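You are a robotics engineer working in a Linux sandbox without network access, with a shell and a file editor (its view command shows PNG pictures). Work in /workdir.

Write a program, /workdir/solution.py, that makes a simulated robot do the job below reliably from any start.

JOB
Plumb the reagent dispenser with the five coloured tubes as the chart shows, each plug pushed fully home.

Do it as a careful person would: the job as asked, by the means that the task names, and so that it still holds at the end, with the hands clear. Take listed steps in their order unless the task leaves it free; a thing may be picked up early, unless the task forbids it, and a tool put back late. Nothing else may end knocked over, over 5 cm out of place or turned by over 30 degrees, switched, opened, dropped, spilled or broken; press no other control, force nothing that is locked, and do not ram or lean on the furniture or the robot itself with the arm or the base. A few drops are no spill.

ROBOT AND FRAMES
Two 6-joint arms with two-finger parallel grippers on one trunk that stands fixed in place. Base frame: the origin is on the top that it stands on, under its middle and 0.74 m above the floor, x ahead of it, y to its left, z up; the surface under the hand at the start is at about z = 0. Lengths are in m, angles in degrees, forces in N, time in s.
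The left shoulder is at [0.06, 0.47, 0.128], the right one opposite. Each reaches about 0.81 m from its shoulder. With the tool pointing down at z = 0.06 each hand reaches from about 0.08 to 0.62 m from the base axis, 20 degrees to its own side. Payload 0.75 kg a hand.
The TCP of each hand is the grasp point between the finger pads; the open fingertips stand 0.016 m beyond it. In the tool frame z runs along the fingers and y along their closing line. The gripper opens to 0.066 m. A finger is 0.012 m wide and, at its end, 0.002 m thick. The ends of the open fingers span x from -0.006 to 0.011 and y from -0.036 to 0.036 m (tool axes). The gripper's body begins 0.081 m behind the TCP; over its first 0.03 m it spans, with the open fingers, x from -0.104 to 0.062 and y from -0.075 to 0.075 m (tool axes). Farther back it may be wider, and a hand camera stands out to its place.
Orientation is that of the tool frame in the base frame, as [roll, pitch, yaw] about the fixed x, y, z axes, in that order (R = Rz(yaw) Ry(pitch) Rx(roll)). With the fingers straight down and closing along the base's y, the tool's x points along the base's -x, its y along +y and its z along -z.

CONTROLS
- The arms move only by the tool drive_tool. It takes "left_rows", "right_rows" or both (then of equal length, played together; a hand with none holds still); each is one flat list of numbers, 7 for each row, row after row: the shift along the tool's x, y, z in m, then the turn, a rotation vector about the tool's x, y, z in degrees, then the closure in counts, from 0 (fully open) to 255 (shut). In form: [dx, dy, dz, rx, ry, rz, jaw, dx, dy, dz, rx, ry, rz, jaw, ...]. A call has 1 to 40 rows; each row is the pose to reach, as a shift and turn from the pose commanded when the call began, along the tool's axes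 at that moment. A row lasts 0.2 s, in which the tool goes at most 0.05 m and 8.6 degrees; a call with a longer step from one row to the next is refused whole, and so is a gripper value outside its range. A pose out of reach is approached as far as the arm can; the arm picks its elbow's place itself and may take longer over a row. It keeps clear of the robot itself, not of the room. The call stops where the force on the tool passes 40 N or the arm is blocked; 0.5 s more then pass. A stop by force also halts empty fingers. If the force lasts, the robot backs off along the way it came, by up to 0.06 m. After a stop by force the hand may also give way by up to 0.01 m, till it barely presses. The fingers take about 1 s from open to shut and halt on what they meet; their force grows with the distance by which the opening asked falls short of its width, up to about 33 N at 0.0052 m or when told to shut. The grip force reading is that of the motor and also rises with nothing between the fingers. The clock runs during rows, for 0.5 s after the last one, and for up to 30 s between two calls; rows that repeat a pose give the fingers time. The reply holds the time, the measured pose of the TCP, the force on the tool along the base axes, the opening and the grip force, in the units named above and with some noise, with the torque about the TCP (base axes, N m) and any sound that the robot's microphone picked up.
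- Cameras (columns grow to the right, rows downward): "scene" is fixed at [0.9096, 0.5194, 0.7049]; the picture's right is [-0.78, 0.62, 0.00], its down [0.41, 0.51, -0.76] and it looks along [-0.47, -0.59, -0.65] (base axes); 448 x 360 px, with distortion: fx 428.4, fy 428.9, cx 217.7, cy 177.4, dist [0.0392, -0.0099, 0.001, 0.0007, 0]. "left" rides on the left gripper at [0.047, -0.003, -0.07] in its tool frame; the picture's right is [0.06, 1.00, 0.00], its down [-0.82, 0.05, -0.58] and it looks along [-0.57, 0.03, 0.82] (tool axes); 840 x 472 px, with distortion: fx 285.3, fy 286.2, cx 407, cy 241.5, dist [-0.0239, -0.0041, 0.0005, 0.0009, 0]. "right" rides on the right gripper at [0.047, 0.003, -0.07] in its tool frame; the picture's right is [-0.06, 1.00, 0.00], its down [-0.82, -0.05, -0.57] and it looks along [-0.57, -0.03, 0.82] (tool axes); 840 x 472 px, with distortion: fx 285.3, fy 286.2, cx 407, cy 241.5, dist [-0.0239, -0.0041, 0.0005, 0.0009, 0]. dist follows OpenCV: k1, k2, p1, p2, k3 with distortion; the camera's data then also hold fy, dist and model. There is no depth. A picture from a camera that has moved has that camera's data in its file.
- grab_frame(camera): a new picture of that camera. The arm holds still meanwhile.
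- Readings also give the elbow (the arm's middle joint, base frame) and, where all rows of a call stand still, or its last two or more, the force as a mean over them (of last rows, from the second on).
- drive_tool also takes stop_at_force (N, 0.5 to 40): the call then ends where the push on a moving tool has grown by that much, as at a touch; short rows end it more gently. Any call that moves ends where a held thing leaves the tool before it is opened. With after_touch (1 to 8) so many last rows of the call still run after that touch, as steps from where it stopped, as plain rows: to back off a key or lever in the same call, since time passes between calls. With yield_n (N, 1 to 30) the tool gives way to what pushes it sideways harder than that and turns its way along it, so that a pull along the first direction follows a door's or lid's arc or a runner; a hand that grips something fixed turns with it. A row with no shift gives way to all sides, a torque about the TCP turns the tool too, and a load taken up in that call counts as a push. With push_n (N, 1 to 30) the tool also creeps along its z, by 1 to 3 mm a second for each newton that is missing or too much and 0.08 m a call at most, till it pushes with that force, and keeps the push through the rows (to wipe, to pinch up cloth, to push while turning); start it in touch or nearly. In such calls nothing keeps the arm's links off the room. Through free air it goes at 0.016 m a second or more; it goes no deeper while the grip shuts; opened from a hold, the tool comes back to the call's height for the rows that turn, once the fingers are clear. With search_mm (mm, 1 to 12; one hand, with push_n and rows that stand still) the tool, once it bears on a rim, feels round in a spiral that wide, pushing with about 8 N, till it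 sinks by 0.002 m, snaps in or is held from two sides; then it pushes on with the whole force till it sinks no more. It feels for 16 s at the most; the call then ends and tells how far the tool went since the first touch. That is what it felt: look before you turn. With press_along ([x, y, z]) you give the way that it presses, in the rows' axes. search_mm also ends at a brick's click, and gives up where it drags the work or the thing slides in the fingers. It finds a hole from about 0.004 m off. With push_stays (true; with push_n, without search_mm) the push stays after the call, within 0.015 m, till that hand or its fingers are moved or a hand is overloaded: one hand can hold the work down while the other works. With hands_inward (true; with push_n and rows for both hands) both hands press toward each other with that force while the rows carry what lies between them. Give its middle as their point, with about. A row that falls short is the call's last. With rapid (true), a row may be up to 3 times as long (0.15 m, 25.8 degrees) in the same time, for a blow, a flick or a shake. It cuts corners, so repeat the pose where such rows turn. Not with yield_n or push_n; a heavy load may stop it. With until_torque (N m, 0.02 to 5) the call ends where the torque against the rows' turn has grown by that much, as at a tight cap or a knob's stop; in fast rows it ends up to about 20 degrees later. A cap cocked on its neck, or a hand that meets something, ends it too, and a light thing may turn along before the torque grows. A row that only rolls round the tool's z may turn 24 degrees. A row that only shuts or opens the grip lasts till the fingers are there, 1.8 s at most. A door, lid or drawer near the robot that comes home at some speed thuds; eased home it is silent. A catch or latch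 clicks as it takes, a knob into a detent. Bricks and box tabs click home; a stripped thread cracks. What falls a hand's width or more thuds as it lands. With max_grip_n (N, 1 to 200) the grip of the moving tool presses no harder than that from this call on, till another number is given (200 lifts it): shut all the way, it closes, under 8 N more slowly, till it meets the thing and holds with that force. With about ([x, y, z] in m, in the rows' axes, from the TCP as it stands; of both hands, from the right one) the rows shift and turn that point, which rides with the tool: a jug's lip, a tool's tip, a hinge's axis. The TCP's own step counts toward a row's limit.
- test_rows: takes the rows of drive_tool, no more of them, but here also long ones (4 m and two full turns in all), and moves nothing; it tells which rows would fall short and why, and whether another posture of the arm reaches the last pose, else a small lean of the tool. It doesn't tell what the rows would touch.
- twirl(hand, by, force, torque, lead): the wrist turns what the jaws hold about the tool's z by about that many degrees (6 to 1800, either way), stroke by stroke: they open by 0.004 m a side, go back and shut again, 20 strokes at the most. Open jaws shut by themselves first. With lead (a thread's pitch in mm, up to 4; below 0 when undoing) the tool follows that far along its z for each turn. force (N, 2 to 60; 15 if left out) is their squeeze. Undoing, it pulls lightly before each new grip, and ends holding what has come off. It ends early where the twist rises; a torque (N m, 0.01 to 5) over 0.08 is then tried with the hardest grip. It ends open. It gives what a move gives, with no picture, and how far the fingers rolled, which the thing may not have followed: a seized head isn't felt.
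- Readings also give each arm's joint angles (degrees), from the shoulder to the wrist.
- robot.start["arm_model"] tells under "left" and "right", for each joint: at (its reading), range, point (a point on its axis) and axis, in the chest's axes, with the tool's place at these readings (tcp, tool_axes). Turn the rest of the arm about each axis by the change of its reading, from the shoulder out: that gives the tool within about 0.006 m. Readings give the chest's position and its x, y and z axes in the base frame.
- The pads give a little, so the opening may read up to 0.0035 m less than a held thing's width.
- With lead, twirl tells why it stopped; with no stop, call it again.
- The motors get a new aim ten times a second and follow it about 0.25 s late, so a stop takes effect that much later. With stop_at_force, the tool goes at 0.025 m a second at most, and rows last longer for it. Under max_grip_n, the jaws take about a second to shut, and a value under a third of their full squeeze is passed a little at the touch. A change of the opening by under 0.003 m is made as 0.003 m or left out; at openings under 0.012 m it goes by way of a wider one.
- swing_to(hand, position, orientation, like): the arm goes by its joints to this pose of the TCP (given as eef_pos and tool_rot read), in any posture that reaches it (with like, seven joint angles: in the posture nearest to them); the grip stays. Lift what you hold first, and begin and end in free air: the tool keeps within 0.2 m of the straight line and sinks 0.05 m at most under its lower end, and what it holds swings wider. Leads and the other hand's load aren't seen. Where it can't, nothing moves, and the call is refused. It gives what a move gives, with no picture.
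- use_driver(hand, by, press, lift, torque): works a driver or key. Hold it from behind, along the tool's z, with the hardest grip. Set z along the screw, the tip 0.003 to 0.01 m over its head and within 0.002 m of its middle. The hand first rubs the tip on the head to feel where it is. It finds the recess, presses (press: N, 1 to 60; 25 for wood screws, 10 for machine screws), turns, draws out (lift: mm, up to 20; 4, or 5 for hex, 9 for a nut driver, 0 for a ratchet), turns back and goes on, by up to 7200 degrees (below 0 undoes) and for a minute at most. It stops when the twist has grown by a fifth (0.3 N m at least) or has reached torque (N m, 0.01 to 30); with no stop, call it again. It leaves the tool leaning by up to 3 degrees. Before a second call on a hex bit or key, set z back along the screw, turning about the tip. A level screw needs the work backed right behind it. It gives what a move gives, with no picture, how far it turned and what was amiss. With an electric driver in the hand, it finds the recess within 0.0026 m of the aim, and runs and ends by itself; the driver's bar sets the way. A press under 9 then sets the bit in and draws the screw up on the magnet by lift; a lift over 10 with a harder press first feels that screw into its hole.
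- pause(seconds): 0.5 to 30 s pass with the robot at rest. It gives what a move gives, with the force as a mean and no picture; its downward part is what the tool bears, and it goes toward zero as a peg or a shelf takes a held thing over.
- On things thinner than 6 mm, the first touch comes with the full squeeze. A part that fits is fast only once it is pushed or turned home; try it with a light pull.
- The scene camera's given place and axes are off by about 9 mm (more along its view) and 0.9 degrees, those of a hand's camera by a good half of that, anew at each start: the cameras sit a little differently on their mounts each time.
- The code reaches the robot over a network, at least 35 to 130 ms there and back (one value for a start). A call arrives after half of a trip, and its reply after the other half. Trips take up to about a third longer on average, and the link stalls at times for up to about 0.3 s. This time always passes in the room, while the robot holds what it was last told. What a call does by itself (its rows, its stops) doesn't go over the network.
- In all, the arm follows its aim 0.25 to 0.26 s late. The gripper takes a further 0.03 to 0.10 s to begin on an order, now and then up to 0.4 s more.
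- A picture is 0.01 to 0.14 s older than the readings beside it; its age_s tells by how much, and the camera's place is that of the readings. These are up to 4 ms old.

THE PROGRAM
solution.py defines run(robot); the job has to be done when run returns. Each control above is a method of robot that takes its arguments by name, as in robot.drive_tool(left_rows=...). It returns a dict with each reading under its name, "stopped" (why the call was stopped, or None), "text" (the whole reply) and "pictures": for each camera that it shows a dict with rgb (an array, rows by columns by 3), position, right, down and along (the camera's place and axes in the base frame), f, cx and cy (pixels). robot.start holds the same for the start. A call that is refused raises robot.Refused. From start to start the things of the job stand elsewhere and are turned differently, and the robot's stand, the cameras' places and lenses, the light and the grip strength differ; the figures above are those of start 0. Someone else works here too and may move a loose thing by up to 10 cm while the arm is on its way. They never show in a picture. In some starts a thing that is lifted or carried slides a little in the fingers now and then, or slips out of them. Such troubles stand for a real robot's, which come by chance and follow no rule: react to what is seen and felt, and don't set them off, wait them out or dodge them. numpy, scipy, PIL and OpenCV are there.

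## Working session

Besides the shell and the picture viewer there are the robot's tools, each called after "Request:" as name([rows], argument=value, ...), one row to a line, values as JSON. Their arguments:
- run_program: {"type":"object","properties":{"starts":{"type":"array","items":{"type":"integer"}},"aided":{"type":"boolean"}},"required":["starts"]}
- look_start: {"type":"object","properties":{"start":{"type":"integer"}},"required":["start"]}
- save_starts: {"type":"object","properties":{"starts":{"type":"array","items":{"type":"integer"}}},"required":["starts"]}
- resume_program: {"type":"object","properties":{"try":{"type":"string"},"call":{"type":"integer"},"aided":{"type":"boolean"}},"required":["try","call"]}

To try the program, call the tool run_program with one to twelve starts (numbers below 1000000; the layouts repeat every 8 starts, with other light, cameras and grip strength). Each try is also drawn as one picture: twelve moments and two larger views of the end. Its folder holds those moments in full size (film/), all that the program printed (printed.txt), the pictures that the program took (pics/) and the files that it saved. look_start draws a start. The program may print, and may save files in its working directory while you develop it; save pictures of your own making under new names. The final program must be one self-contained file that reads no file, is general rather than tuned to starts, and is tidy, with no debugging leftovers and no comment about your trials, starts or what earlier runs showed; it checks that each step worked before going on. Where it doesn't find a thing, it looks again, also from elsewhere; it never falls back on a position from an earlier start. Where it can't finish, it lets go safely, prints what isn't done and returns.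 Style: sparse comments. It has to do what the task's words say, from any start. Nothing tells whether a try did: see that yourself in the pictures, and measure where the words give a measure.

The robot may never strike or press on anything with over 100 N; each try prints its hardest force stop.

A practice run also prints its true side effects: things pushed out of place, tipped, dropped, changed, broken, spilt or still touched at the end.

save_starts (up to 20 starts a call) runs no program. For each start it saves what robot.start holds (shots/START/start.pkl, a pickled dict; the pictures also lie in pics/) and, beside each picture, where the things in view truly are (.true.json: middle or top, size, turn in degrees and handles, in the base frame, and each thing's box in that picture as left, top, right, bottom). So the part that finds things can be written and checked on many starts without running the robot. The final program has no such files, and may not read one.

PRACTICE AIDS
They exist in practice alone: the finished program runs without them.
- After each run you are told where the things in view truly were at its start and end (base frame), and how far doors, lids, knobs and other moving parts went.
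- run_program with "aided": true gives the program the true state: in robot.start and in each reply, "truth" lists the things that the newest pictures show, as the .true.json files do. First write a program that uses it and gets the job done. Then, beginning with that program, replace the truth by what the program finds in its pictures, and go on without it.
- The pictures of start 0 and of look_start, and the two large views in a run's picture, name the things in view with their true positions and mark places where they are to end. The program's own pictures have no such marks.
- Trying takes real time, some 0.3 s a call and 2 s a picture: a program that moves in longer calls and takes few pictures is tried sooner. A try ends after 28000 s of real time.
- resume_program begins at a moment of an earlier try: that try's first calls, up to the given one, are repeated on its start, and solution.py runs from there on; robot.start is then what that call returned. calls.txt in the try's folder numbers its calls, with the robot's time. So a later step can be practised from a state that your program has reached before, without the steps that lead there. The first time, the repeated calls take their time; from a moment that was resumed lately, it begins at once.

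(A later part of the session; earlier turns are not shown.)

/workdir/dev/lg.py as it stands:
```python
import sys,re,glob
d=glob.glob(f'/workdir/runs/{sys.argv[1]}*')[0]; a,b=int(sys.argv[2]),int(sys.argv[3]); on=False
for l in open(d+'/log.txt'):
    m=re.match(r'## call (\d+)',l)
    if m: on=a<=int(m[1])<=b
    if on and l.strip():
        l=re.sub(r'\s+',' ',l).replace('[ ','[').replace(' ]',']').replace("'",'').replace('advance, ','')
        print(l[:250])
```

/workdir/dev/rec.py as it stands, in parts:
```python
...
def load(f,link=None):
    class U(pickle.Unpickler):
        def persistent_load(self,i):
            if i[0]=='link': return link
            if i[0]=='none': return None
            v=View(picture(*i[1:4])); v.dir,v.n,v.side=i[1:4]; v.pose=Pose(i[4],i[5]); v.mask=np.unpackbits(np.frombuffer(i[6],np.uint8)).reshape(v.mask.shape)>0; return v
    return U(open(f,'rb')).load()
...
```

```bash
cd /workdir/dev; python lg.py 031_start13 560 1700 | grep -v "^ follow" | cut -c1-190 | head -210
```

```text
## call 572 t=1086 cpu=176 yellow seated [] held [l, r] unsure [] 
## call 574 t=1089 cpu=176 yellow seated [] held [r] unsure [] 
 hanging want [0.14 -0.06 0.07] at [0.164 -0.054 0.107] held r [0.166 -0.127 0.436] [0.35 -0.92 0.15] tilt 79 cost 7.2 
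 hanging want [0.17 -0.06 0.1] at [0.164 -0.055 0.105] held r [0.172 -0.134 0.43] [0.35 -0.93 0.15] tilt 81 cost 7.3 
 hanging want [0.14 -0.03 0.07] at [0.146 -0.032 0.065] held r [0.148 -0.107 0.394] [0.35 -0.92 0.16] tilt 81 cost 7.4 
 held l 177 gap 0.0144 pad [-0.2 -0. -0.8] lean 114.0 chg 0.6 0.9 0.72 
 held r 178 gap 0.0148 pad [-1. -0. -0.1] lean 53.6 chg 0.5 0.4 0.95 
## call 604 t=1136 cpu=183 yellow seated [] held [l, r] unsure [] 
## call 606 t=1140 cpu=183 yellow seated [] held [r] unsure [] 
 hanging want [0.14 -0.06 0.07] at [0.165 -0.052 0.106] held r [0.165 -0.129 0.439] [0.34 -0.93 0.15] tilt 81 cost 7.2 
 hanging want [0.14 -0.09 0.1] at [0.144 -0.09 0.106] held r [0.14 -0.168 0.434] [0.34 -0.93 0.15] tilt 82 cost 7.5 
 hanging want [0.17 -0.06 0.07] at [0.167 -0.069 0.066] held r [0.166 -0.139 0.398] [0.34 -0.93 0.15] tilt 68 cost 7.2 
 TROUBLE 631 a pose is out of reach [([0.164, -0.067, 0.067], 162.0, 78), ([0.169, -0.141, 0.399], -159.0, 98)] [catch, close_in, settle, slide, straight] 
## call 631 t=1187 cpu=191 yellow seated [] held [r] unsure [] 
 hanging want [0.14 -0.09 0.1] at [0.169 -0.086 0.135] held r [0.166 -0.159 0.468] [0.34 -0.93 0.15] tilt 79 cost 7.6 
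 hanging want [0.14 -0.06 0.07] at [0.134 -0.06 0.073] held r [0.136 -0.134 0.402] [0.34 -0.93 0.15] tilt 82 cost 8.3 
 hanging want [0.14 -0.09 0.1] at [0.144 -0.088 0.099] held r [0.143 -0.165 0.429] [0.35 -0.93 0.14] tilt 79 cost 7.9 
 held l 195 gap 0.0144 pad [-0.1 -0. -2.] lean 114.7 chg 0.7 0.1 0.93 
 held r 196 gap 0.0148 pad [-0.8 -0.1 -0.2] lean 52.9 chg 0.3 0.7 0.96 
## call 660 t=1234 cpu=197 yellow seated [] held [l, r] unsure [] 
## call 662 t=1237 cpu=197 yellow seated [] held [r] unsure [] 
 hanging want [0.14 -0.09 0.1] at [0.164 -0.088 0.134] held r [0.166 -0.157 0.466] [0.35 -0.92 0.16] tilt 81 cost 7.9 
 hanging want [0.14 -0.06 0.1] at [0.146 -0.058 0.1] held r [0.142 -0.127 0.432] [0.36 -0.92 0.16] tilt 32 cost 2.9 
 held l 203 gap 0.0148 pad [-1.7 -0.1 -7.6] lean 115.0 chg 6.8 44.8 0.31 0.38 0.33 0.34 0.93 0.93 0.93 
 held r 204 gap 0.0148 pad [-0.9 -0.1 -0.1] lean 53.0 chg 0.1 0.0 0.95 
## call 686 t=1271 cpu=203 yellow seated [] held [l, r] unsure [] 
## call 688 t=1274 cpu=203 yellow seated [] held [r] unsure [] 
 hanging want [0.14 -0.06 0.07] at [0.166 -0.057 0.105] held r [0.166 -0.127 0.437] [0.35 -0.92 0.16] tilt 79 cost 7.2 
 hanging want [0.14 -0.06 0.07] at [0.146 -0.057 0.071] held r [0.14 -0.13 0.402] [0.35 -0.92 0.15] tilt 79 cost 9.0 
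 hanging want [0.14 -0.06 0.07] at [0.146 -0.056 0.071] held r [0.134 -0.133 0.402] [0.35 -0.92 0.15] tilt 80 cost 7.2 
 held l 213 gap 0.0144 pad [-0.7 -0. -2.5] lean 114.7 chg 1.1 0.7 0.89 
 held r 214 gap 0.0144 pad [-1. -0. -0.1] lean 53.2 chg 0.1 0.3 0.94 
## call 718 t=1321 cpu=210 yellow seated [] held [l, r] unsure [] 
## call 720 t=1324 cpu=210 yellow seated [] held [r] unsure [] 
 hanging want [0.17 -0.06 0.07] at [0.192 -0.052 0.104] held r [0.212 -0.12 0.437] [0.58 -0.8 0.16] tilt 48 cost 5.3 
 hanging want [0.17 -0.03 0.07] at [0.169 -0.025 0.071] held r [0.189 -0.095 0.402] [0.58 -0.8 0.16] tilt 82 cost 7.3 
 hanging want [0.17 -0.03 0.07] at [0.169 -0.025 0.07] held r [0.19 -0.101 0.401] [0.58 -0.8 0.17] tilt 85 cost 8.7 
 held l 223 gap 0.0144 pad [0.1 -0.1 -1.1] lean 114.2 chg 1.3 1.0 0.65 
 held r 224 gap 0.0144 pad [-0.5 -0.1 -0.2] lean 52.5 chg 0.5 0.7 0.91 
## call 750 t=1373 cpu=218 yellow seated [] held [l, r] unsure [] 
## call 752 t=1377 cpu=218 yellow seated [] held [r] unsure [] 
 hanging want [0.14 -0.06 0.07] at [0.165 -0.053 0.105] held r [0.183 -0.118 0.44] [0.59 -0.79 0.16] tilt 80 cost 7.4 
 hanging want [0.14 -0.06 0.07] at [0.136 -0.059 0.075] held r [0.157 -0.125 0.407] [0.59 -0.79 0.16] tilt 81 cost 7.3 
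 hanging want [0.17 -0.03 0.07] at [0.171 -0.029 0.07] held r [0.192 -0.097 0.401] [0.59 -0.79 0.16] tilt 80 cost 7.4 
 held l 233 gap 0.0144 pad [0.6 -0. -2.2] lean 114.8 chg 0.2 0.5 0.69 
 held r 234 gap 0.0144 pad [-0.6 -0.1 -0.2] lean 53.7 chg 0.1 1.2 0.93 
## call 782 t=1428 cpu=225 yellow seated [] held [l, r] unsure [] 
## call 784 t=1430 cpu=226 yellow seated [] held [r] unsure [] 
 hanging want [0.14 -0.06 0.07] at [0.161 -0.055 0.105] held r [0.181 -0.12 0.437] [0.57 -0.81 0.16] tilt 80 cost 7.4 
 hanging want [0.17 -0.03 0.07] at [0.172 -0.022 0.07] held r [0.188 -0.094 0.402] [0.57 -0.81 0.16] tilt 52 cost 4.7 
 TROUBLE 803 a pose is out of reach [([0.17, -0.021, 0.07], 178.0, 79), ([0.19, -0.096, 0.404], -144.0, 99)] [catch, close_in, settle, slide, straight] 
## call 803 t=1462 cpu=230 yellow seated [] held [r] unsure [] 
 hanging want [0.17 -0.06 0.07] at [0.199 -0.058 0.105] held r [0.212 -0.121 0.44] [0.57 -0.81 0.15] tilt 72 cost 7.6 
 hanging want [0.14 -0.06 0.07] at [0.137 -0.054 0.073] held r [0.151 -0.123 0.405] [0.57 -0.81 0.15] tilt 82 cost 9.0 
 hanging want [0.14 -0.06 0.07] at [0.137 -0.056 0.072] held r [0.154 -0.129 0.402] [0.58 -0.8 0.15] tilt 78 cost 8.7 
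 held l 249 gap 0.0129 pad [-1.5 0. -0.9] lean 114.6 chg 0.9 0.7 0.81 
 held r 250 gap 0.0144 pad [-0.6 -0.1 -0.2] lean 53.7 chg 0.0 0.1 0.93 
## call 833 t=1509 cpu=238 yellow seated [] held [l, r] unsure [] 
## call 835 t=1511 cpu=238 yellow seated [] held [r] unsure [] 
 hanging want [0.14 -0.06 0.1] at [0.169 -0.046 0.134] held r [0.182 -0.118 0.465] [0.57 -0.81 0.16] tilt 81 cost 7.5 
 hanging want [0.14 -0.06 0.07] at [0.131 -0.066 0.071] held r [0.151 -0.132 0.403] [0.57 -0.8 0.15] tilt 79 cost 7.3 
 hanging want [0.14 -0.09 0.1] at [0.141 -0.089 0.097] held r [0.16 -0.159 0.434] [0.58 -0.8 0.16] tilt 53 cost 7.0 
 TROUBLE 860 a pose is out of reach [([0.139, -0.085, 0.099], 177.0, 79), ([0.162, -0.161, 0.437], -144.0, 99)] [catch, close_in, settle, slide, straight] 
 traced [259, 260, 261, 262, 263, 264, 265, 266] {blue: 594, orange: 529, red: 380, green: 529} cpu 8 
 home valve 1 267 1.2 true [-0.6] d18 e24 
 home valve 2 267 1.4 true [-0.6] d15 e29 
 home bottle C 268 0.8 true [-0.6] d17 e15 
 home bottle A 268 None true [] d14 e18 
 home nozzle 269 0.7 true [-0.6] d17 e28 
 home pump OUT 270 0.9 true [-0.6] d17 e28 
 home bottle A 271 None true [] d15 e24 
 home bottle A 272 None true [] d16 e31 
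 home valve OUT 273 0.6 true [-0.6] d17 e25 
 home pump IN 273 0.9 true [-0.6] d15 e24 
 gauged 7 {valve 1: 1.2, bottle C: 0.8, nozzle: 0.7, pump OUT: 0.9, valve 2: 1.4, bottle A: inf, valve OUT: 0.6, pump IN: 0.9} 
## call 902 t=1674 cpu=260 red seated [valve 2, bottle A] held [] unsure [bottle A] 
 home bottle A 274 None true [] d13 e20 
 TROUBLE 912 the fingers did not close on the plug [([0.131, -0.176, 0.011], -133.0, 112), ([0.0, -0.036, 0.07], -123.0, 1)] [retake, grab] 
## call 912 t=1693 cpu=261 red seated [valve 2] held [] unsure [] 
 TROUBLE 917 no loose plug within reach [([0.131, -0.176, 0.011], -133.0, 112), ([0.0, -0.036, 0.07], -123.0, 1)] [pick] 
## call 917 t=1700 cpu=261 red seated [valve 2] held [] unsure [] 
 TROUBLE 921 no loose plug within reach [([0.131, -0.176, 0.011], -133.0, 112), ([0.0, -0.036, 0.07], -123.0, 1)] [pick] 
## call 921 t=1704 cpu=262 red seated [valve 2] held [] unsure [] STUCK 
 home valve 2 279 1.3 true [-0.6] d12 e18 
 <drag l c925 205 deepest 7> <drag l c926 530 deepest 11> <drag l c927 122 deepest 11> [-8N 27.0 pop] <drag l c930 542 deepest 8> held l 280 gap 0.0144 pad [-0.3 -0. -0.8] lean 51.8 chg 1.1 
## call 932 t=1725 cpu=264 red seated [] held [l] unsure [] 
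 TROUBLE 932 no room to let the tube hang [([0.136, -0.181, 0.011], -126.0, 112), ([0.0, -0.036, 0.105], -123.0, 1)] [catch, dangle, present] 
## call 932 t=1725 cpu=266 red seated [] held [l] unsure [] 
 <drag l c932 248 deepest 8> hanging want [0.11 -0.09 0.07] at [0.094 -0.098 0.05] held l [0.068 -0.146 0.462] [-0.6 -0.79 0.15] tilt 37 cost 2.0 
 held l 286 gap 0.0144 pad [0.4 -0. -1.1] lean 53.2 chg 0.7 1.4 0.92 
 held r 287 gap 0.0129 pad [0. -0.2 -1.1] lean 53.5 chg 0.8 0.9 0.79 
## call 949 t=1761 cpu=275 red seated [] held [l, r] unsure [] 
 <drag l c949 303 deepest 8> <drag l c950 1152 deepest 11> <drag l c951 442 deepest 11> held l 288 gap 0.0144 pad [-0.4 0. -0.7] lean 52.2 chg 0.9 1.2 0.82 
 port valve 2 hd 46 fix [-1.1 -0.3 -0.2 0.1 -0.1 -0.3] 46 0.78 tip [0.5 -0.7 4.3] tilt 0.9 
 <drag l c953 127 deepest 11> <drag l c954 219 deepest 11> [1N 11.6] [4N 10.5] [7N 7.6] held l 289 gap 0.0144 pad [-0.8 -0. -0.7] lean 52.4 chg 0.3 0.6 0.72 
 [8N 5.8] [11N 1.7 snap] [0N 1.8] <drag l c963 683 deepest 11> home valve 2 290 1.2 true [-0.6] d12 e20 
## call 965 t=1786 cpu=279 red seated [valve 2] held [r] unsure [] 
 held r 291 gap 0.0129 pad [0.5 -0.4 -1.] lean 54.3 chg 0.5 0.9 0.76 
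 port bottle A hd -80 fix [1.3 0.2 -0. -0.1 -0. 0.3] 46 0.68 tip [-0.1 -1.6 4.9] tilt 0.9 
 [1N 10.3] [4N 8.2] held r 292 gap 0.0129 pad [1.7 -0.2 -1.2] lean 52.8 chg 1.3 1.6 0.66 
 [8N 6.1] [11N 1.3 snap] [0N 1.4] home bottle A 293 1.1 true [-0.6] d13 e19 
 traced [294, 295, 296, 297, 298] {blue: 672, orange: 793, red: 1386, green: 669} cpu 5 
## call 995 t=1844 cpu=287 yellow seated [] held [] unsure [] 
 held r 303 gap 0.0148 pad [-2.5 -0.2 -1.5] lean 55.1 chg 1.1 5.0 0.51 
## call 1011 t=1872 cpu=289 yellow seated [] held [r] unsure [] 
 hanging want [0.11 -0.03 0.13] at [0.157 -0.052 0.122] held r [0.149 -0.031 0.522] [0.69 -0.05 0.72] tilt 33 cost 4.0 
 hanging want [0.11 -0.03 0.13] at [0.103 -0.035 0.139] held r [0.103 -0.01 0.531] [0.7 -0.06 0.72] tilt 32 cost 2.5 
 held l 310 gap 0.0141 pad [-1.6 -0.1 -1.] lean 52.6 chg 0.4 0.5 0.87 
 held r 311 gap 0.0148 pad [-3.3 -0.1 -1.5] lean 53.9 chg 0.8 1.5 0.62 
## call 1034 t=1910 cpu=294 yellow seated [] held [l, r] unsure [] 
## call 1036 t=1914 cpu=295 yellow seated [] held [r] unsure [] 
 hanging want [0.11 -0.03 0.13] at [0.124 -0.056 0.134] held r [0.13 -0.023 0.528] [0.35 0.1 0.93] tilt 35 cost 7.3 
 hanging want [0.11 -0.06 0.13] at [0.125 -0.06 0.126] held r [0.116 -0.028 0.525] [0.35 0.09 0.93] tilt 35 cost 3.2 
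 held l 318 gap 0.0144 pad [0.1 0. -0.3] lean 52.0 chg 1.1 1.4 0.95 
 held r 319 gap 0.0148 pad [-1.9 -0.1 -2.3] lean 69.6 chg 0.9 15.7 0.82 
## call 1060 t=1957 cpu=301 yellow seated [] held [l, r] unsure [] 
## call 1063 t=1966 cpu=301 yellow seated [] held [l] unsure [] 
 hanging want [0.14 -0.03 0.07] at [0.163 -0.046 0.082] held l [0.197 0.016 0.439] [0.78 0.61 0.15] tilt 61 cost 0.9 
 TROUBLE 1075 the plug is no longer where it was [([0.15, -0.001, 0.086], 62.0, 46), ([0.198, 0.016, 0.441], -40.0, 98)] [catch, close_in] 
## call 1075 t=1992 cpu=304 yellow seated [] held [l] unsure [] 
 hanging want [0.14 -0.03 0.07] at [0.164 -0.038 0.084] held l [0.196 0.011 0.433] [0.78 0.6 0.15] tilt 46 cost 3.5 
 held l 327 gap 0.0144 pad [-0.3 -0.1 -0.5] lean 53.0 chg 0.4 1.2 0.9 
 held r 328 gap 0.0141 pad [-0.6 -0.2 -0.8] lean 52.4 chg 1.5 0.8 0.69 
## call 1093 t=2019 cpu=307 yellow seated [] held [l, r] unsure [] 
## call 1096 t=2027 cpu=308 yellow seated [] held [r] unsure [] 
 hanging want [0.11 -0.06 0.13] at [0.184 -0.017 0.167] held r [0.185 -0.051 0.491] [0.99 0.13 -0.] tilt 35 cost 0.7 
 held l 333 gap 0.0148 pad [-1. 0.1 0.2] lean 51.9 chg 0.8 1.1 0.88 
 held r 334 gap 0.0141 pad [-0.4 -0.1 -0.9] lean 53.1 chg 0.3 0.7 0.88 
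## call 1114 t=2052 cpu=309 yellow seated [] held [l, r] unsure [] 
## call 1116 t=2055 cpu=310 yellow seated [] held [r] unsure [] 
 hanging want [0.11 -0.06 0.13] at [0.184 -0.019 0.168] held r [0.187 -0.051 0.49] [0.99 0.12 -0.] tilt 36 cost 0.8 
 held l 339 gap 0.0148 pad [-0.9 0. -0.4] lean 52.2 chg 0.7 0.7 0.89 
 held r 340 gap 0.0141 pad [-0.5 -0.1 -0.8] lean 53.2 chg 0.1 0.2 0.85 
## call 1134 t=2076 cpu=311 yellow seated [] held [l, r] unsure [] 
## call 1136 t=2079 cpu=311 yellow seated [] held [r] unsure [] 
 hanging want [0.11 -0.06 0.13] at [0.187 -0.021 0.161] held r [0.188 -0.051 0.489] [0.99 0.12 -0.] tilt 33 cost 0.7 
 held l 345 gap 0.0144 pad [0.2 0. -0.3] lean 53.4 chg 0.9 0.5 0.94 
 held r 346 gap 0.0141 pad [-0.6 -0.1 -0.8] lean 52.8 chg 0.1 0.4 0.88 
## call 1154 t=2102 cpu=313 yellow seated [] held [l, r] unsure [] 
## call 1156 t=2106 cpu=314 yellow seated [] held [r] unsure [] 
 hanging want [0.11 -0.06 0.13] at [0.185 -0.019 0.162] held r [0.186 -0.05 0.491] [0.99 0.13 -0.] tilt 30 cost 0.8 
 held l 351 gap 0.0144 pad [-1.7 0. -0.9] lean 52.4 chg 0.6 0.6 0.92 
 held r 352 gap 0.0141 pad [-0.6 -0.1 -0.8] lean 52.7 chg 0.0 0.1 0.9 
## call 1174 t=2129 cpu=316 yellow seated [] held [l, r] unsure [] 
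## call 1176 t=2133 cpu=316 yellow seated [] held [r] unsure [] 
 hanging want [0.11 -0.06 0.13] at [0.181 -0.02 0.165] held r [0.188 -0.05 0.487] [0.99 0.12 0.] tilt 33 cost 1.5 
 held l 357 gap 0.0144 pad [-2. 0. -2.7] lean 52.7 chg 0.9 0.5 0.79 
 held r 358 gap 0.0141 pad [-0.5 -0.1 -0.9] lean 52.7 chg 0.1 0.1 0.88 
## call 1194 t=2155 cpu=318 yellow seated [] held [l, r] unsure [] 
## call 1196 t=2158 cpu=318 yellow seated [] held [r] unsure [] 
 hanging want [0.11 -0.06 0.13] at [0.181 -0.019 0.162] held r [0.188 -0.05 0.487] [0.99 0.13 -0.] tilt 29 cost 6.6 
 hanging want [0.17 -0.03 0.17] at [0.179 -0.027 0.168] held r [0.176 -0.061 0.498] [0.99 0.13 0.] tilt 32 cost 5.4 
 held l 365 gap 0.0144 pad [-0.9 0.1 -0.6] lean 51.8 chg 0.6 1.2 0.87 
 held r 366 gap 0.0137 pad [-0.2 -0.1 -1.] lean 52.6 chg 0.2 0.2 0.87 
## call 1220 t=2193 cpu=322 yellow seated [] held [l, r] unsure [] 
## call 1222 t=2197 cpu=322 yellow seated [] held [r] unsure [] 
 hanging want [0.11 -0.09 0.13] at [0.184 -0.047 0.161] held r [0.189 -0.082 0.49] [0.99 0.12 0.] tilt 27 cost 4.4 
 hanging want [0.17 0. 0.13] at [0.175 -0.014 0.126] held r [0.174 -0.035 0.456] [0.99 0.13 0.] tilt 34 cost 0.9 
 held l 373 gap 0.0148 pad [-1.2 0. -0.9] lean 53.0 chg 0.9 0.4 0.9 
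 held r 374 gap 0.0137 pad [-0.4 -0.1 -0.9] lean 52.5 chg 0.2 0.2 0.87 
## call 1246 t=2229 cpu=325 yellow seated [] held [l, r] unsure [] 
## call 1248 t=2232 cpu=325 yellow seated [] held [r] unsure [] 
 hanging want [0.11 -0.06 0.13] at [0.175 -0.02 0.159] held r [0.188 -0.05 0.488] [0.99 0.13 0.01] tilt 34 cost 5.6 
 hanging want [0.17 0. 0.13] at [0.178 -0.009 0.13] held r [0.182 -0.03 0.459] [0.99 0.13 0.01] tilt 33 cost 4.4 
 held l 381 gap 0.0144 pad [0.1 0.1 -0.4] lean 51.5 chg 0.8 1.5 0.86 
 held r 382 gap 0.0133 pad [-0.9 -0.1 -0.6] lean 52.5 chg 0.5 0.7 0.85 
## call 1272 t=2267 cpu=329 yellow seated [] held [l, r] unsure [] 
 traced [383, 384, 385, 386, 387] {blue: 619, orange: 721, red: 1285, green: 615} cpu 4 
 home valve 1 388 1.2 true [-0.6] d18 e24 
 home valve 2 388 1.1 true [-0.6] d15 e29 
 home bottle C 389 0.9 true [-0.6] d18 e19 
 home bottle A 389 1.0 true [-0.6] d20 e18 
 home nozzle 390 -3.1 true [-0.6] d13 e20 
 home pump OUT 391 0.9 true [-0.6] d18 e29 
 gauged 4 {valve 1: 1.2, bottle C: 0.9, nozzle: -3.1, pump OUT: 0.9, valve OUT: None, pump IN: None, valve 2: 1.1, bottle A: 1.0} 
## call 1307 t=2371 cpu=338 yellow seated [] held [] unsure [] 
 <drag r c1315 135 deepest 6> follow 395 [-1. -0.4 -0.1 -0.1 -0.4 0.4] tilt 90 
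 <drag r c1317 209 deepest 13> <drag r c1320 216 deepest 13> held r 396 gap 0.0129 pad [-2.1 -0.1 -1.9] lean 57.5 chg 1.0 2.5 0.78 
## call 1322 t=2397 cpu=340 yellow seated [] held [r] unsure [] 
 hanging want [0.14 0. 0.07] at [0.166 0.013 0.122] held r [0.147 0.014 0.47] [0.08 0.29 0.95] tilt 112 cost 8.3 
 hanging want [0.14 0. 0.1] at [0.144 0. 0.101] held r [0.122 -0.004 0.446] [0.01 0.31 0.95] tilt 113 cost 5.0 
 held l 403 gap 0.0133 pad [-0.6 0.5 5.1] lean 52.1 chg 6.8 11.1 0.5 
 held r 404 gap 0.0129 pad [-2.3 -0.2 -2.1] lean 59.5 chg 0.3 2.0 0.72 
## call 1344 t=2434 cpu=347 yellow seated [] held [l, r] unsure [] 
## call 1346 t=2437 cpu=347 yellow seated [] held [r] unsure [] 
 hanging want [0.14 0. 0.07] at [0.16 0.009 0.13] held r [0.143 0.012 0.477] [0.07 0.25 0.97] tilt 115 cost 3.4 
 TROUBLE 1362 the fingers did not close on the plug [([0.195, 0.016, 0.131], -110.0, 115), ([0.142, 0.013, 0.48], 44.0, 166)] [catch, close_in, grab] 
## call 1363 t=2465 cpu=350 yellow seated [] held [r] unsure [] 
 hanging want [0.14 0. 0.1] at [0.175 0.007 0.158] held r [0.121 0.022 0.5] [-0.33 0.39 0.86] tilt 118 cost 8.0 
 hanging want [0.14 0. 0.1] at [0.13 -0.003 0.105] held r [0.084 0. 0.442] [-0.43 0.29 0.86] tilt 113 cost 4.4 
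 TROUBLE 1385 the fingers did not close on the plug [([0.162, 0.008, 0.104], -127.0, 115), ([0.083, 0.0, 0.445], 50.0, 149)] [catch, close_in, grab] 
## call 1386 t=2503 cpu=355 yellow seated [] held [r] unsure [] STUCK 
## call 1389 t=2511 cpu=355 yellow seated [] held [] unsure [] 
 <drag r c1401 191 deepest 14> <drag r c1404 214 deepest 14> held r 419 gap 0.0129 pad [-1.1 0. -4.6] lean 62.5 chg 2.9 7.9 0.53 
## call 1406 t=2540 cpu=358 yellow seated [] held [r] unsure [] 
 hanging want [0.14 0. 0.1] at [0.163 0.01 0.114] held r [0.191 -0.056 0.459] [0.68 -0.74 0.01] tilt 72 cost 7.1 
 hanging want [0.14 0. 0.1] at [0.144 0.005 0.098] held r [0.15 -0.072 0.442] [0.46 -0.89 0.] tilt 75 cost 7.3 
 hanging want [0.14 0. 0.1] at [0.141 -0. 0.099] held r [0.145 -0.078 0.445] [0.46 -0.89 0.] tilt 76 cost 7.3 
 held l 428 gap 0.0129 pad [-0.6 -0.1 -1.1] lean 114.8 chg 0.6 0.3 0.82 
 held r 429 gap 0.0129 pad [-2.7 -0. -5.4] lean 83.7 chg 3.4 21.3 0.79 
## call 1436 t=2589 cpu=364 yellow seated [] held [l, r] unsure [] 
## call 1439 t=2596 cpu=365 yellow seated [] held [l] unsure [] 
 hanging want [0.17 -0.03 0.07] at [0.172 -0.019 0.042] held l [0.155 0.048 0.437] [-0.17 0.99 -0.02] tilt 23 cost 0.9 
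 <drag r c1458 142 deepest 8> held l 437 gap 0.0129 pad [-0.1 -0.1 -0.5] lean 114.5 chg 0.8 0.3 0.92 
 held r 438 gap 0.0141 pad [-0.8 -0.1 -0.3] lean 51.9 chg 0.9 1.1 0.91 
## call 1463 t=2640 cpu=372 yellow seated [] held [l, r] unsure [] 
 <drag l c1465 172 deepest 13> 
## call 1466 t=2648 cpu=373 yellow seated [] held [r] unsure [] 
 hanging want [0.17 -0.06 0.1] at [0.191 -0.07 0.081] held r [0.213 -0.119 0.469] [0.59 -0.79 0.16] tilt 14 cost 1.7 
 held l 444 gap 0.0144 pad [-0.3 -0. -0.8] lean 53.5 chg 1.2 0.6 0.83 
```

View /workdir/runs/031_start13/film.png

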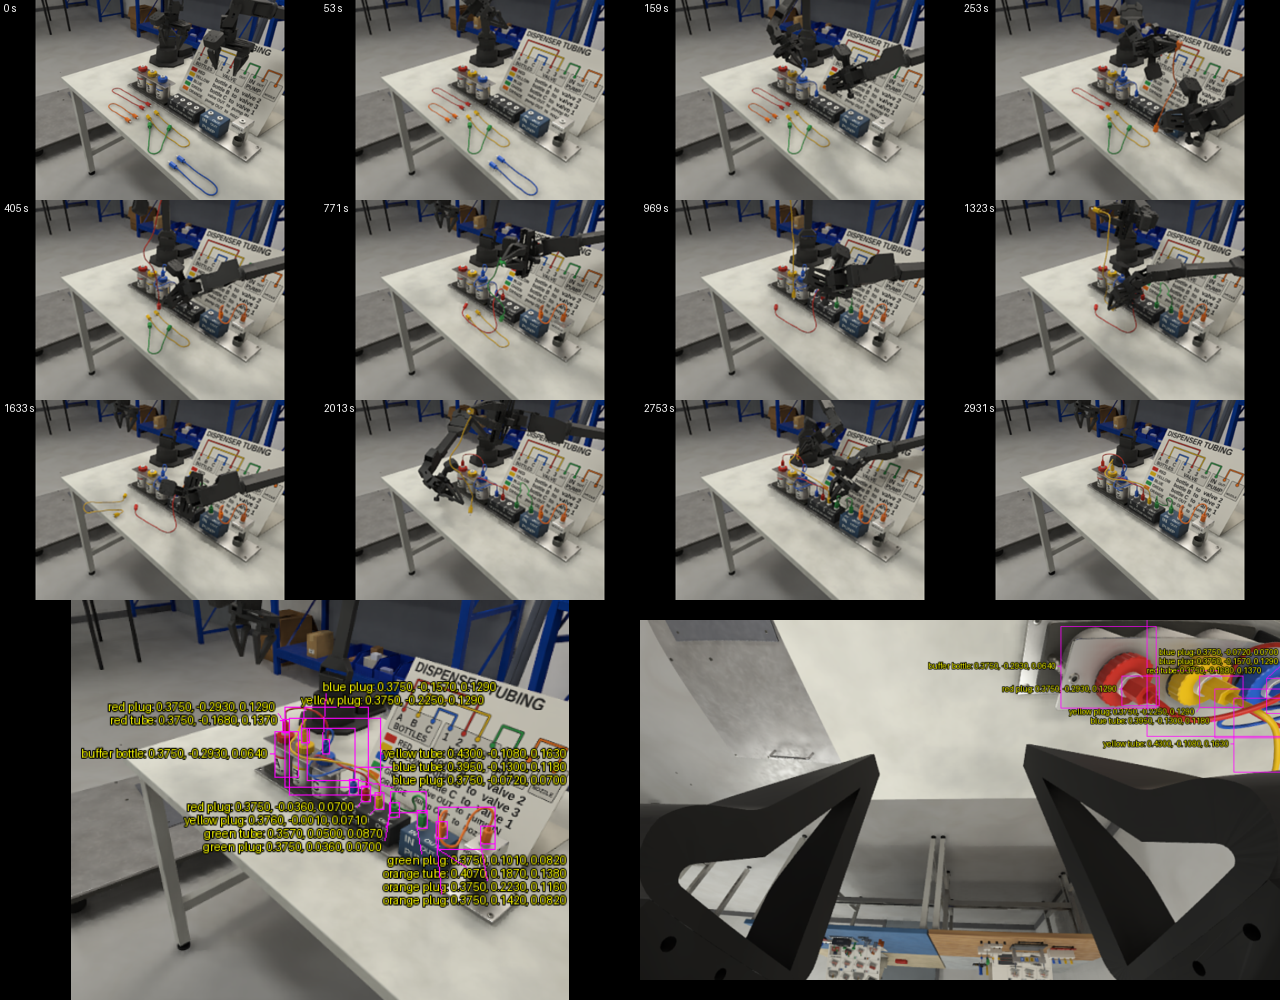

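```bash
cd /workdir/dev; cat lay.py t29.py t30.py pics.py mont.py; ls ../shots | tr '\n' ' '; ls ../shots/0 ../shots/0/pics; python - <<'E'
import cv2,numpy as np
ims=[cv2.resize(cv2.imread(f'/workdir/shots/{k}/pics/000_scene.png')[60:360,40:440],None,fx=1.2,fy=1.2,interpolation=cv2.INTER_CUBIC) for k in range(8)]
for k,i in enumerate(ims): cv2.putText(i,str(k),(5,25),0,1,(0,255,255),2)
cv2.imwrite('/workdir/tmp/m.png',np.vstack([np.hstack(ims[:4]),np.hstack(ims[4:])]))
E
```

```text
from draw import *
import mont,glob
C=dict(red=(0,0,220),orange=(0,130,255),yellow=(0,200,220),green=(0,160,0),blue=(220,60,0)); ims=[]
for n in range(8):
    F=np.array([.125,.05,0]) if n in (1,6,7) else np.array([.375,0,0]); T={}
    for m in range(n,36,8):
      for f in glob.glob(f'../shots/{m}/pics/*.true.json'):
        for t in json.load(open(f))['things']: T[t['name'],tuple(np.round(t['centre'],2))]=t
    im=np.full((260,700,3),255,np.uint8); px=lambda p:(int(350+(p[1]-F[1])*800),int(45+(p[0]-F[0])*800))
    for b in DISPENSER[:5]: cv2.rectangle(im,px(b.lo+F),px(b.hi+F),(120,)*3,1)
    for y,z in PORTS.values(): cv2.circle(im,px(F+[0,y,0]),7,(0,0,0),1)
    cv2.line(im,px(F+[.265,-1,0]),px(F+[.265,1,0]),(0,0,0))
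    for (k,_),t in T.items():
        c=C.get(k.split()[0])
        if 'tube' in k and 'corners' in t: cv2.polylines(im,[np.array([px(p) for p in t['corners']])],True,c,1)
        if 'plug' in k: cv2.circle(im,px(t['centre']),7,c,-1)
    cv2.putText(im,str(n),(5,20),0,.7,(0,0,0)); ims.append(im)
mont.mont(ims,'../tmp/m.png',2,1)
from spy import *
ims=[]
for d,P in (('031_start8',(.16,-.22,0)),('031_start12',(.16,.04,0)),('031_start13',(.14,-.02,0))):
    d='/workdir/runs/'+d; n=int(re.search(r'## call (\d+)',open(d+'/log.txt').read())[1]); L=[e for e in pickle.load(open(d+'/looks.pkl','rb')) if e['call']<=n]; vs=[oldview(d,e['n']) for e in L]
    for v in vs:
        c=+crossings(v,DISPENSER+BEHIND)
        if c: print(v.e['n'],dict(c))
    vs=sorted([v for v in vs if v.shows(v.project(np.array(P)),30)],key=lambda v:norm(v.pose.p-P))[:3]
    ims+=[label(crop(v,np.array(P),(),85,3),str(v.e['n'])) for v in vs]
    print()
mont.mont(ims,'/workdir/tmp/m.png',3,.9)
from spy import *
j=off('029_start3',29)
W={t.colour:list(t.ports.values()) for t in j.tubes}
for st in ([],[('orange','red')],[('green','yellow')]):
    print([(c,{a.side[0]:p for a,p in ps.items()}) for c,ps in j.planner.schedule(W,st)])
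import sys,glob,os,mont
d=glob.glob(f'/workdir/runs/{sys.argv[1]}*')[0]
fs=sorted((x for x in glob.glob(d+'/pics/*.png') if '/000_' not in x),key=lambda x:int(os.path.basename(x).split('_')[0]))
if os.path.exists(d+'/skip'): fs=fs[1:]
import cv2
ims=[]
for n in sys.argv[4:]:
    im=cv2.imread(fs[int(n)-1]); im=im if 'scene' in fs[int(n)-1] else im[::-1,::-1].copy(); cv2.putText(im,n+' '+fs[int(n)-1].split('_')[-1][:-4],(4,24),0,.8,(0,255,255),2); ims.append(im)
mont.mont(ims,'/workdir/tmp/m.png',int(sys.argv[2]),float(sys.argv[3]))
import sys,cv2,numpy as np
def mont(files,out,cols=2,scale=1.0,crop=None):
    ims=[]
    for f in files:
        im=cv2.imread(f) if isinstance(f,str) else f
        if crop: im=im[crop[1]:crop[3],crop[0]:crop[2]]
        im=cv2.resize(im,None,fx=scale,fy=scale,interpolation=cv2.INTER_CUBIC if scale>1 else cv2.INTER_AREA)
        if isinstance(f,str): cv2.putText(im,f.split('/')[-1][:-4],(4,14),0,.5,(255,0,255),1)
        ims.append(im)
    H=max(i.shape[0] for i in ims);W=max(i.shape[1] for i in ims)
    o=np.zeros((H*((len(ims)+cols-1)//cols),W*cols,3),np.uint8)
    for k,i in enumerate(ims): o[k//cols*H:k//cols*H+i.shape[0],k%cols*W:k%cols*W+i.shape[1]]=i
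    cv2.imwrite(out,o)
if __name__=='__main__':
    a=sys.argv[1:];crop=None
    if a[0].startswith('c'): crop=list(map(int,a.pop(0)[1:].split(',')))
    mont(a[2:],'/workdir/tmp/m.png',int(a[0]),float(a[1]),crop)
0 1 10 11 12 13 14 15 16 17 18 19 2 20 21 22 23 24 25 26 27 28 29 3 30 31 32 33 34 35 4 5 6 7 8 9 ../shots/0:
pics
start.pkl

../shots/0/pics:
000_left.json
000_left.png
000_left.true.json
000_right.json
000_right.png
000_right.true.json
000_scene.json
000_scene.png
000_scene.true.json
```

View /workdir/tmp/m.png

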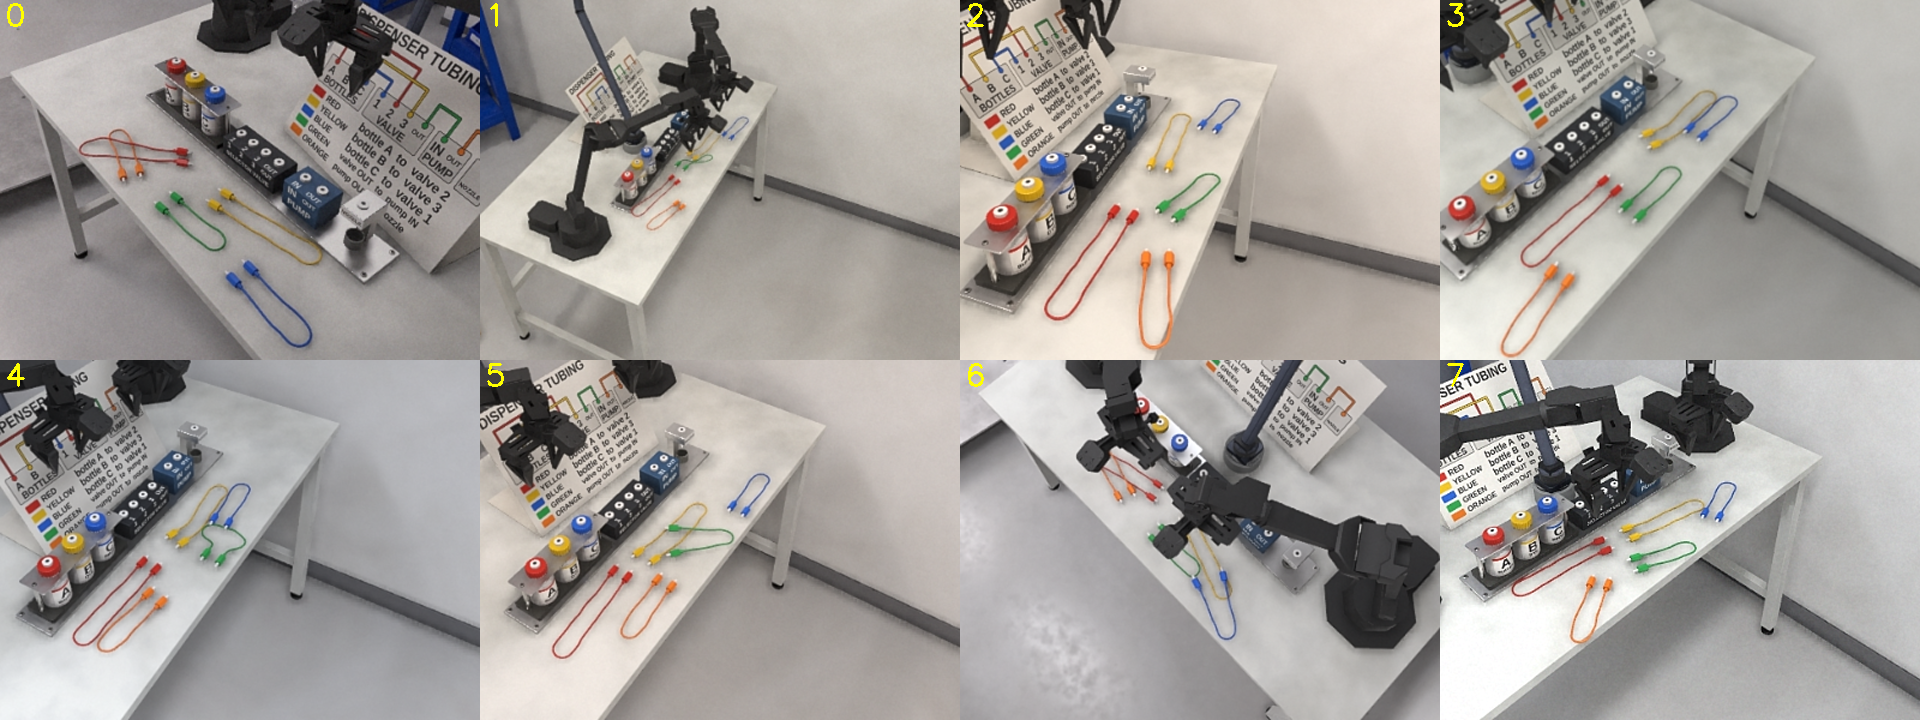

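```bash
cd /workdir/dev; python pics.py 031_start13 3 0.7 145 152 154 160 162 305 399 401 423
```

```text
(no output)
```

View /workdir/tmp/m.png

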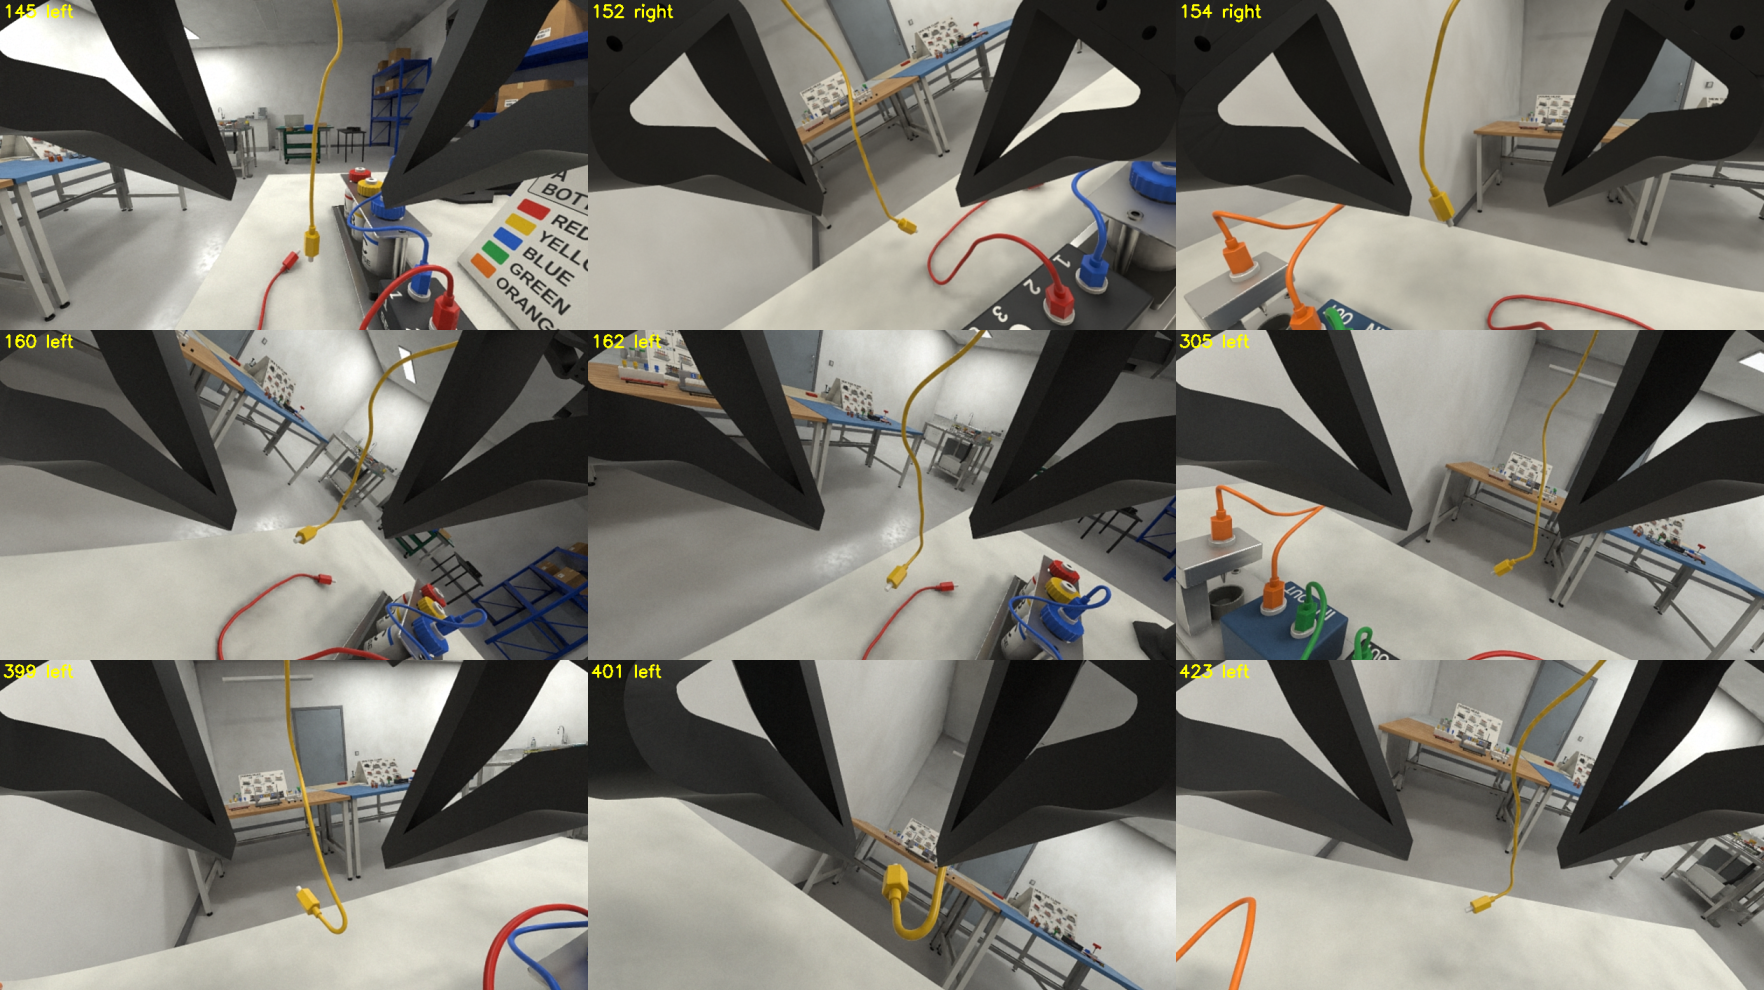

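```bash
cd /workdir/dev; python t29.py > /dev/null; cp ../tmp/m.png ../tmp/m2.png; python - <<'E'
import cv2,numpy as np,json
ims=[]
for k in (6,14,22,30,1,9,17,25):
    im=cv2.imread(f'/workdir/shots/{k}/pics/000_scene.png'); T=json.load(open(f'/workdir/shots/{k}/pics/000_scene.true.json'))['things']
    b=np.array([t[[x for x in t if 'box' in x][0]] for t in T if t['name'].split()[0] in ('green','yellow','blue') and 'plug' in t['name']]); c=((b[:,:2].min(0)+b[:,2:].max(0))/2).astype(int)
    im=cv2.copyMakeBorder(im,80,80,80,80,0)[c[1]:c[1]+160,c[0]:c[0]+160]; im=cv2.resize(im,None,fx=2.6,fy=2.6,interpolation=cv2.INTER_CUBIC); cv2.putText(im,str(k),(5,25),0,1,(0,255,255),2); ims.append(im)
cv2.imwrite('/workdir/tmp/m.png',np.vstack([np.hstack(ims[:4]),np.hstack(ims[4:])]))
E
```

```text
Traceback (most recent call last):
  File "<stdin>", line 5, in <module>
IndexError: list index out of range
```

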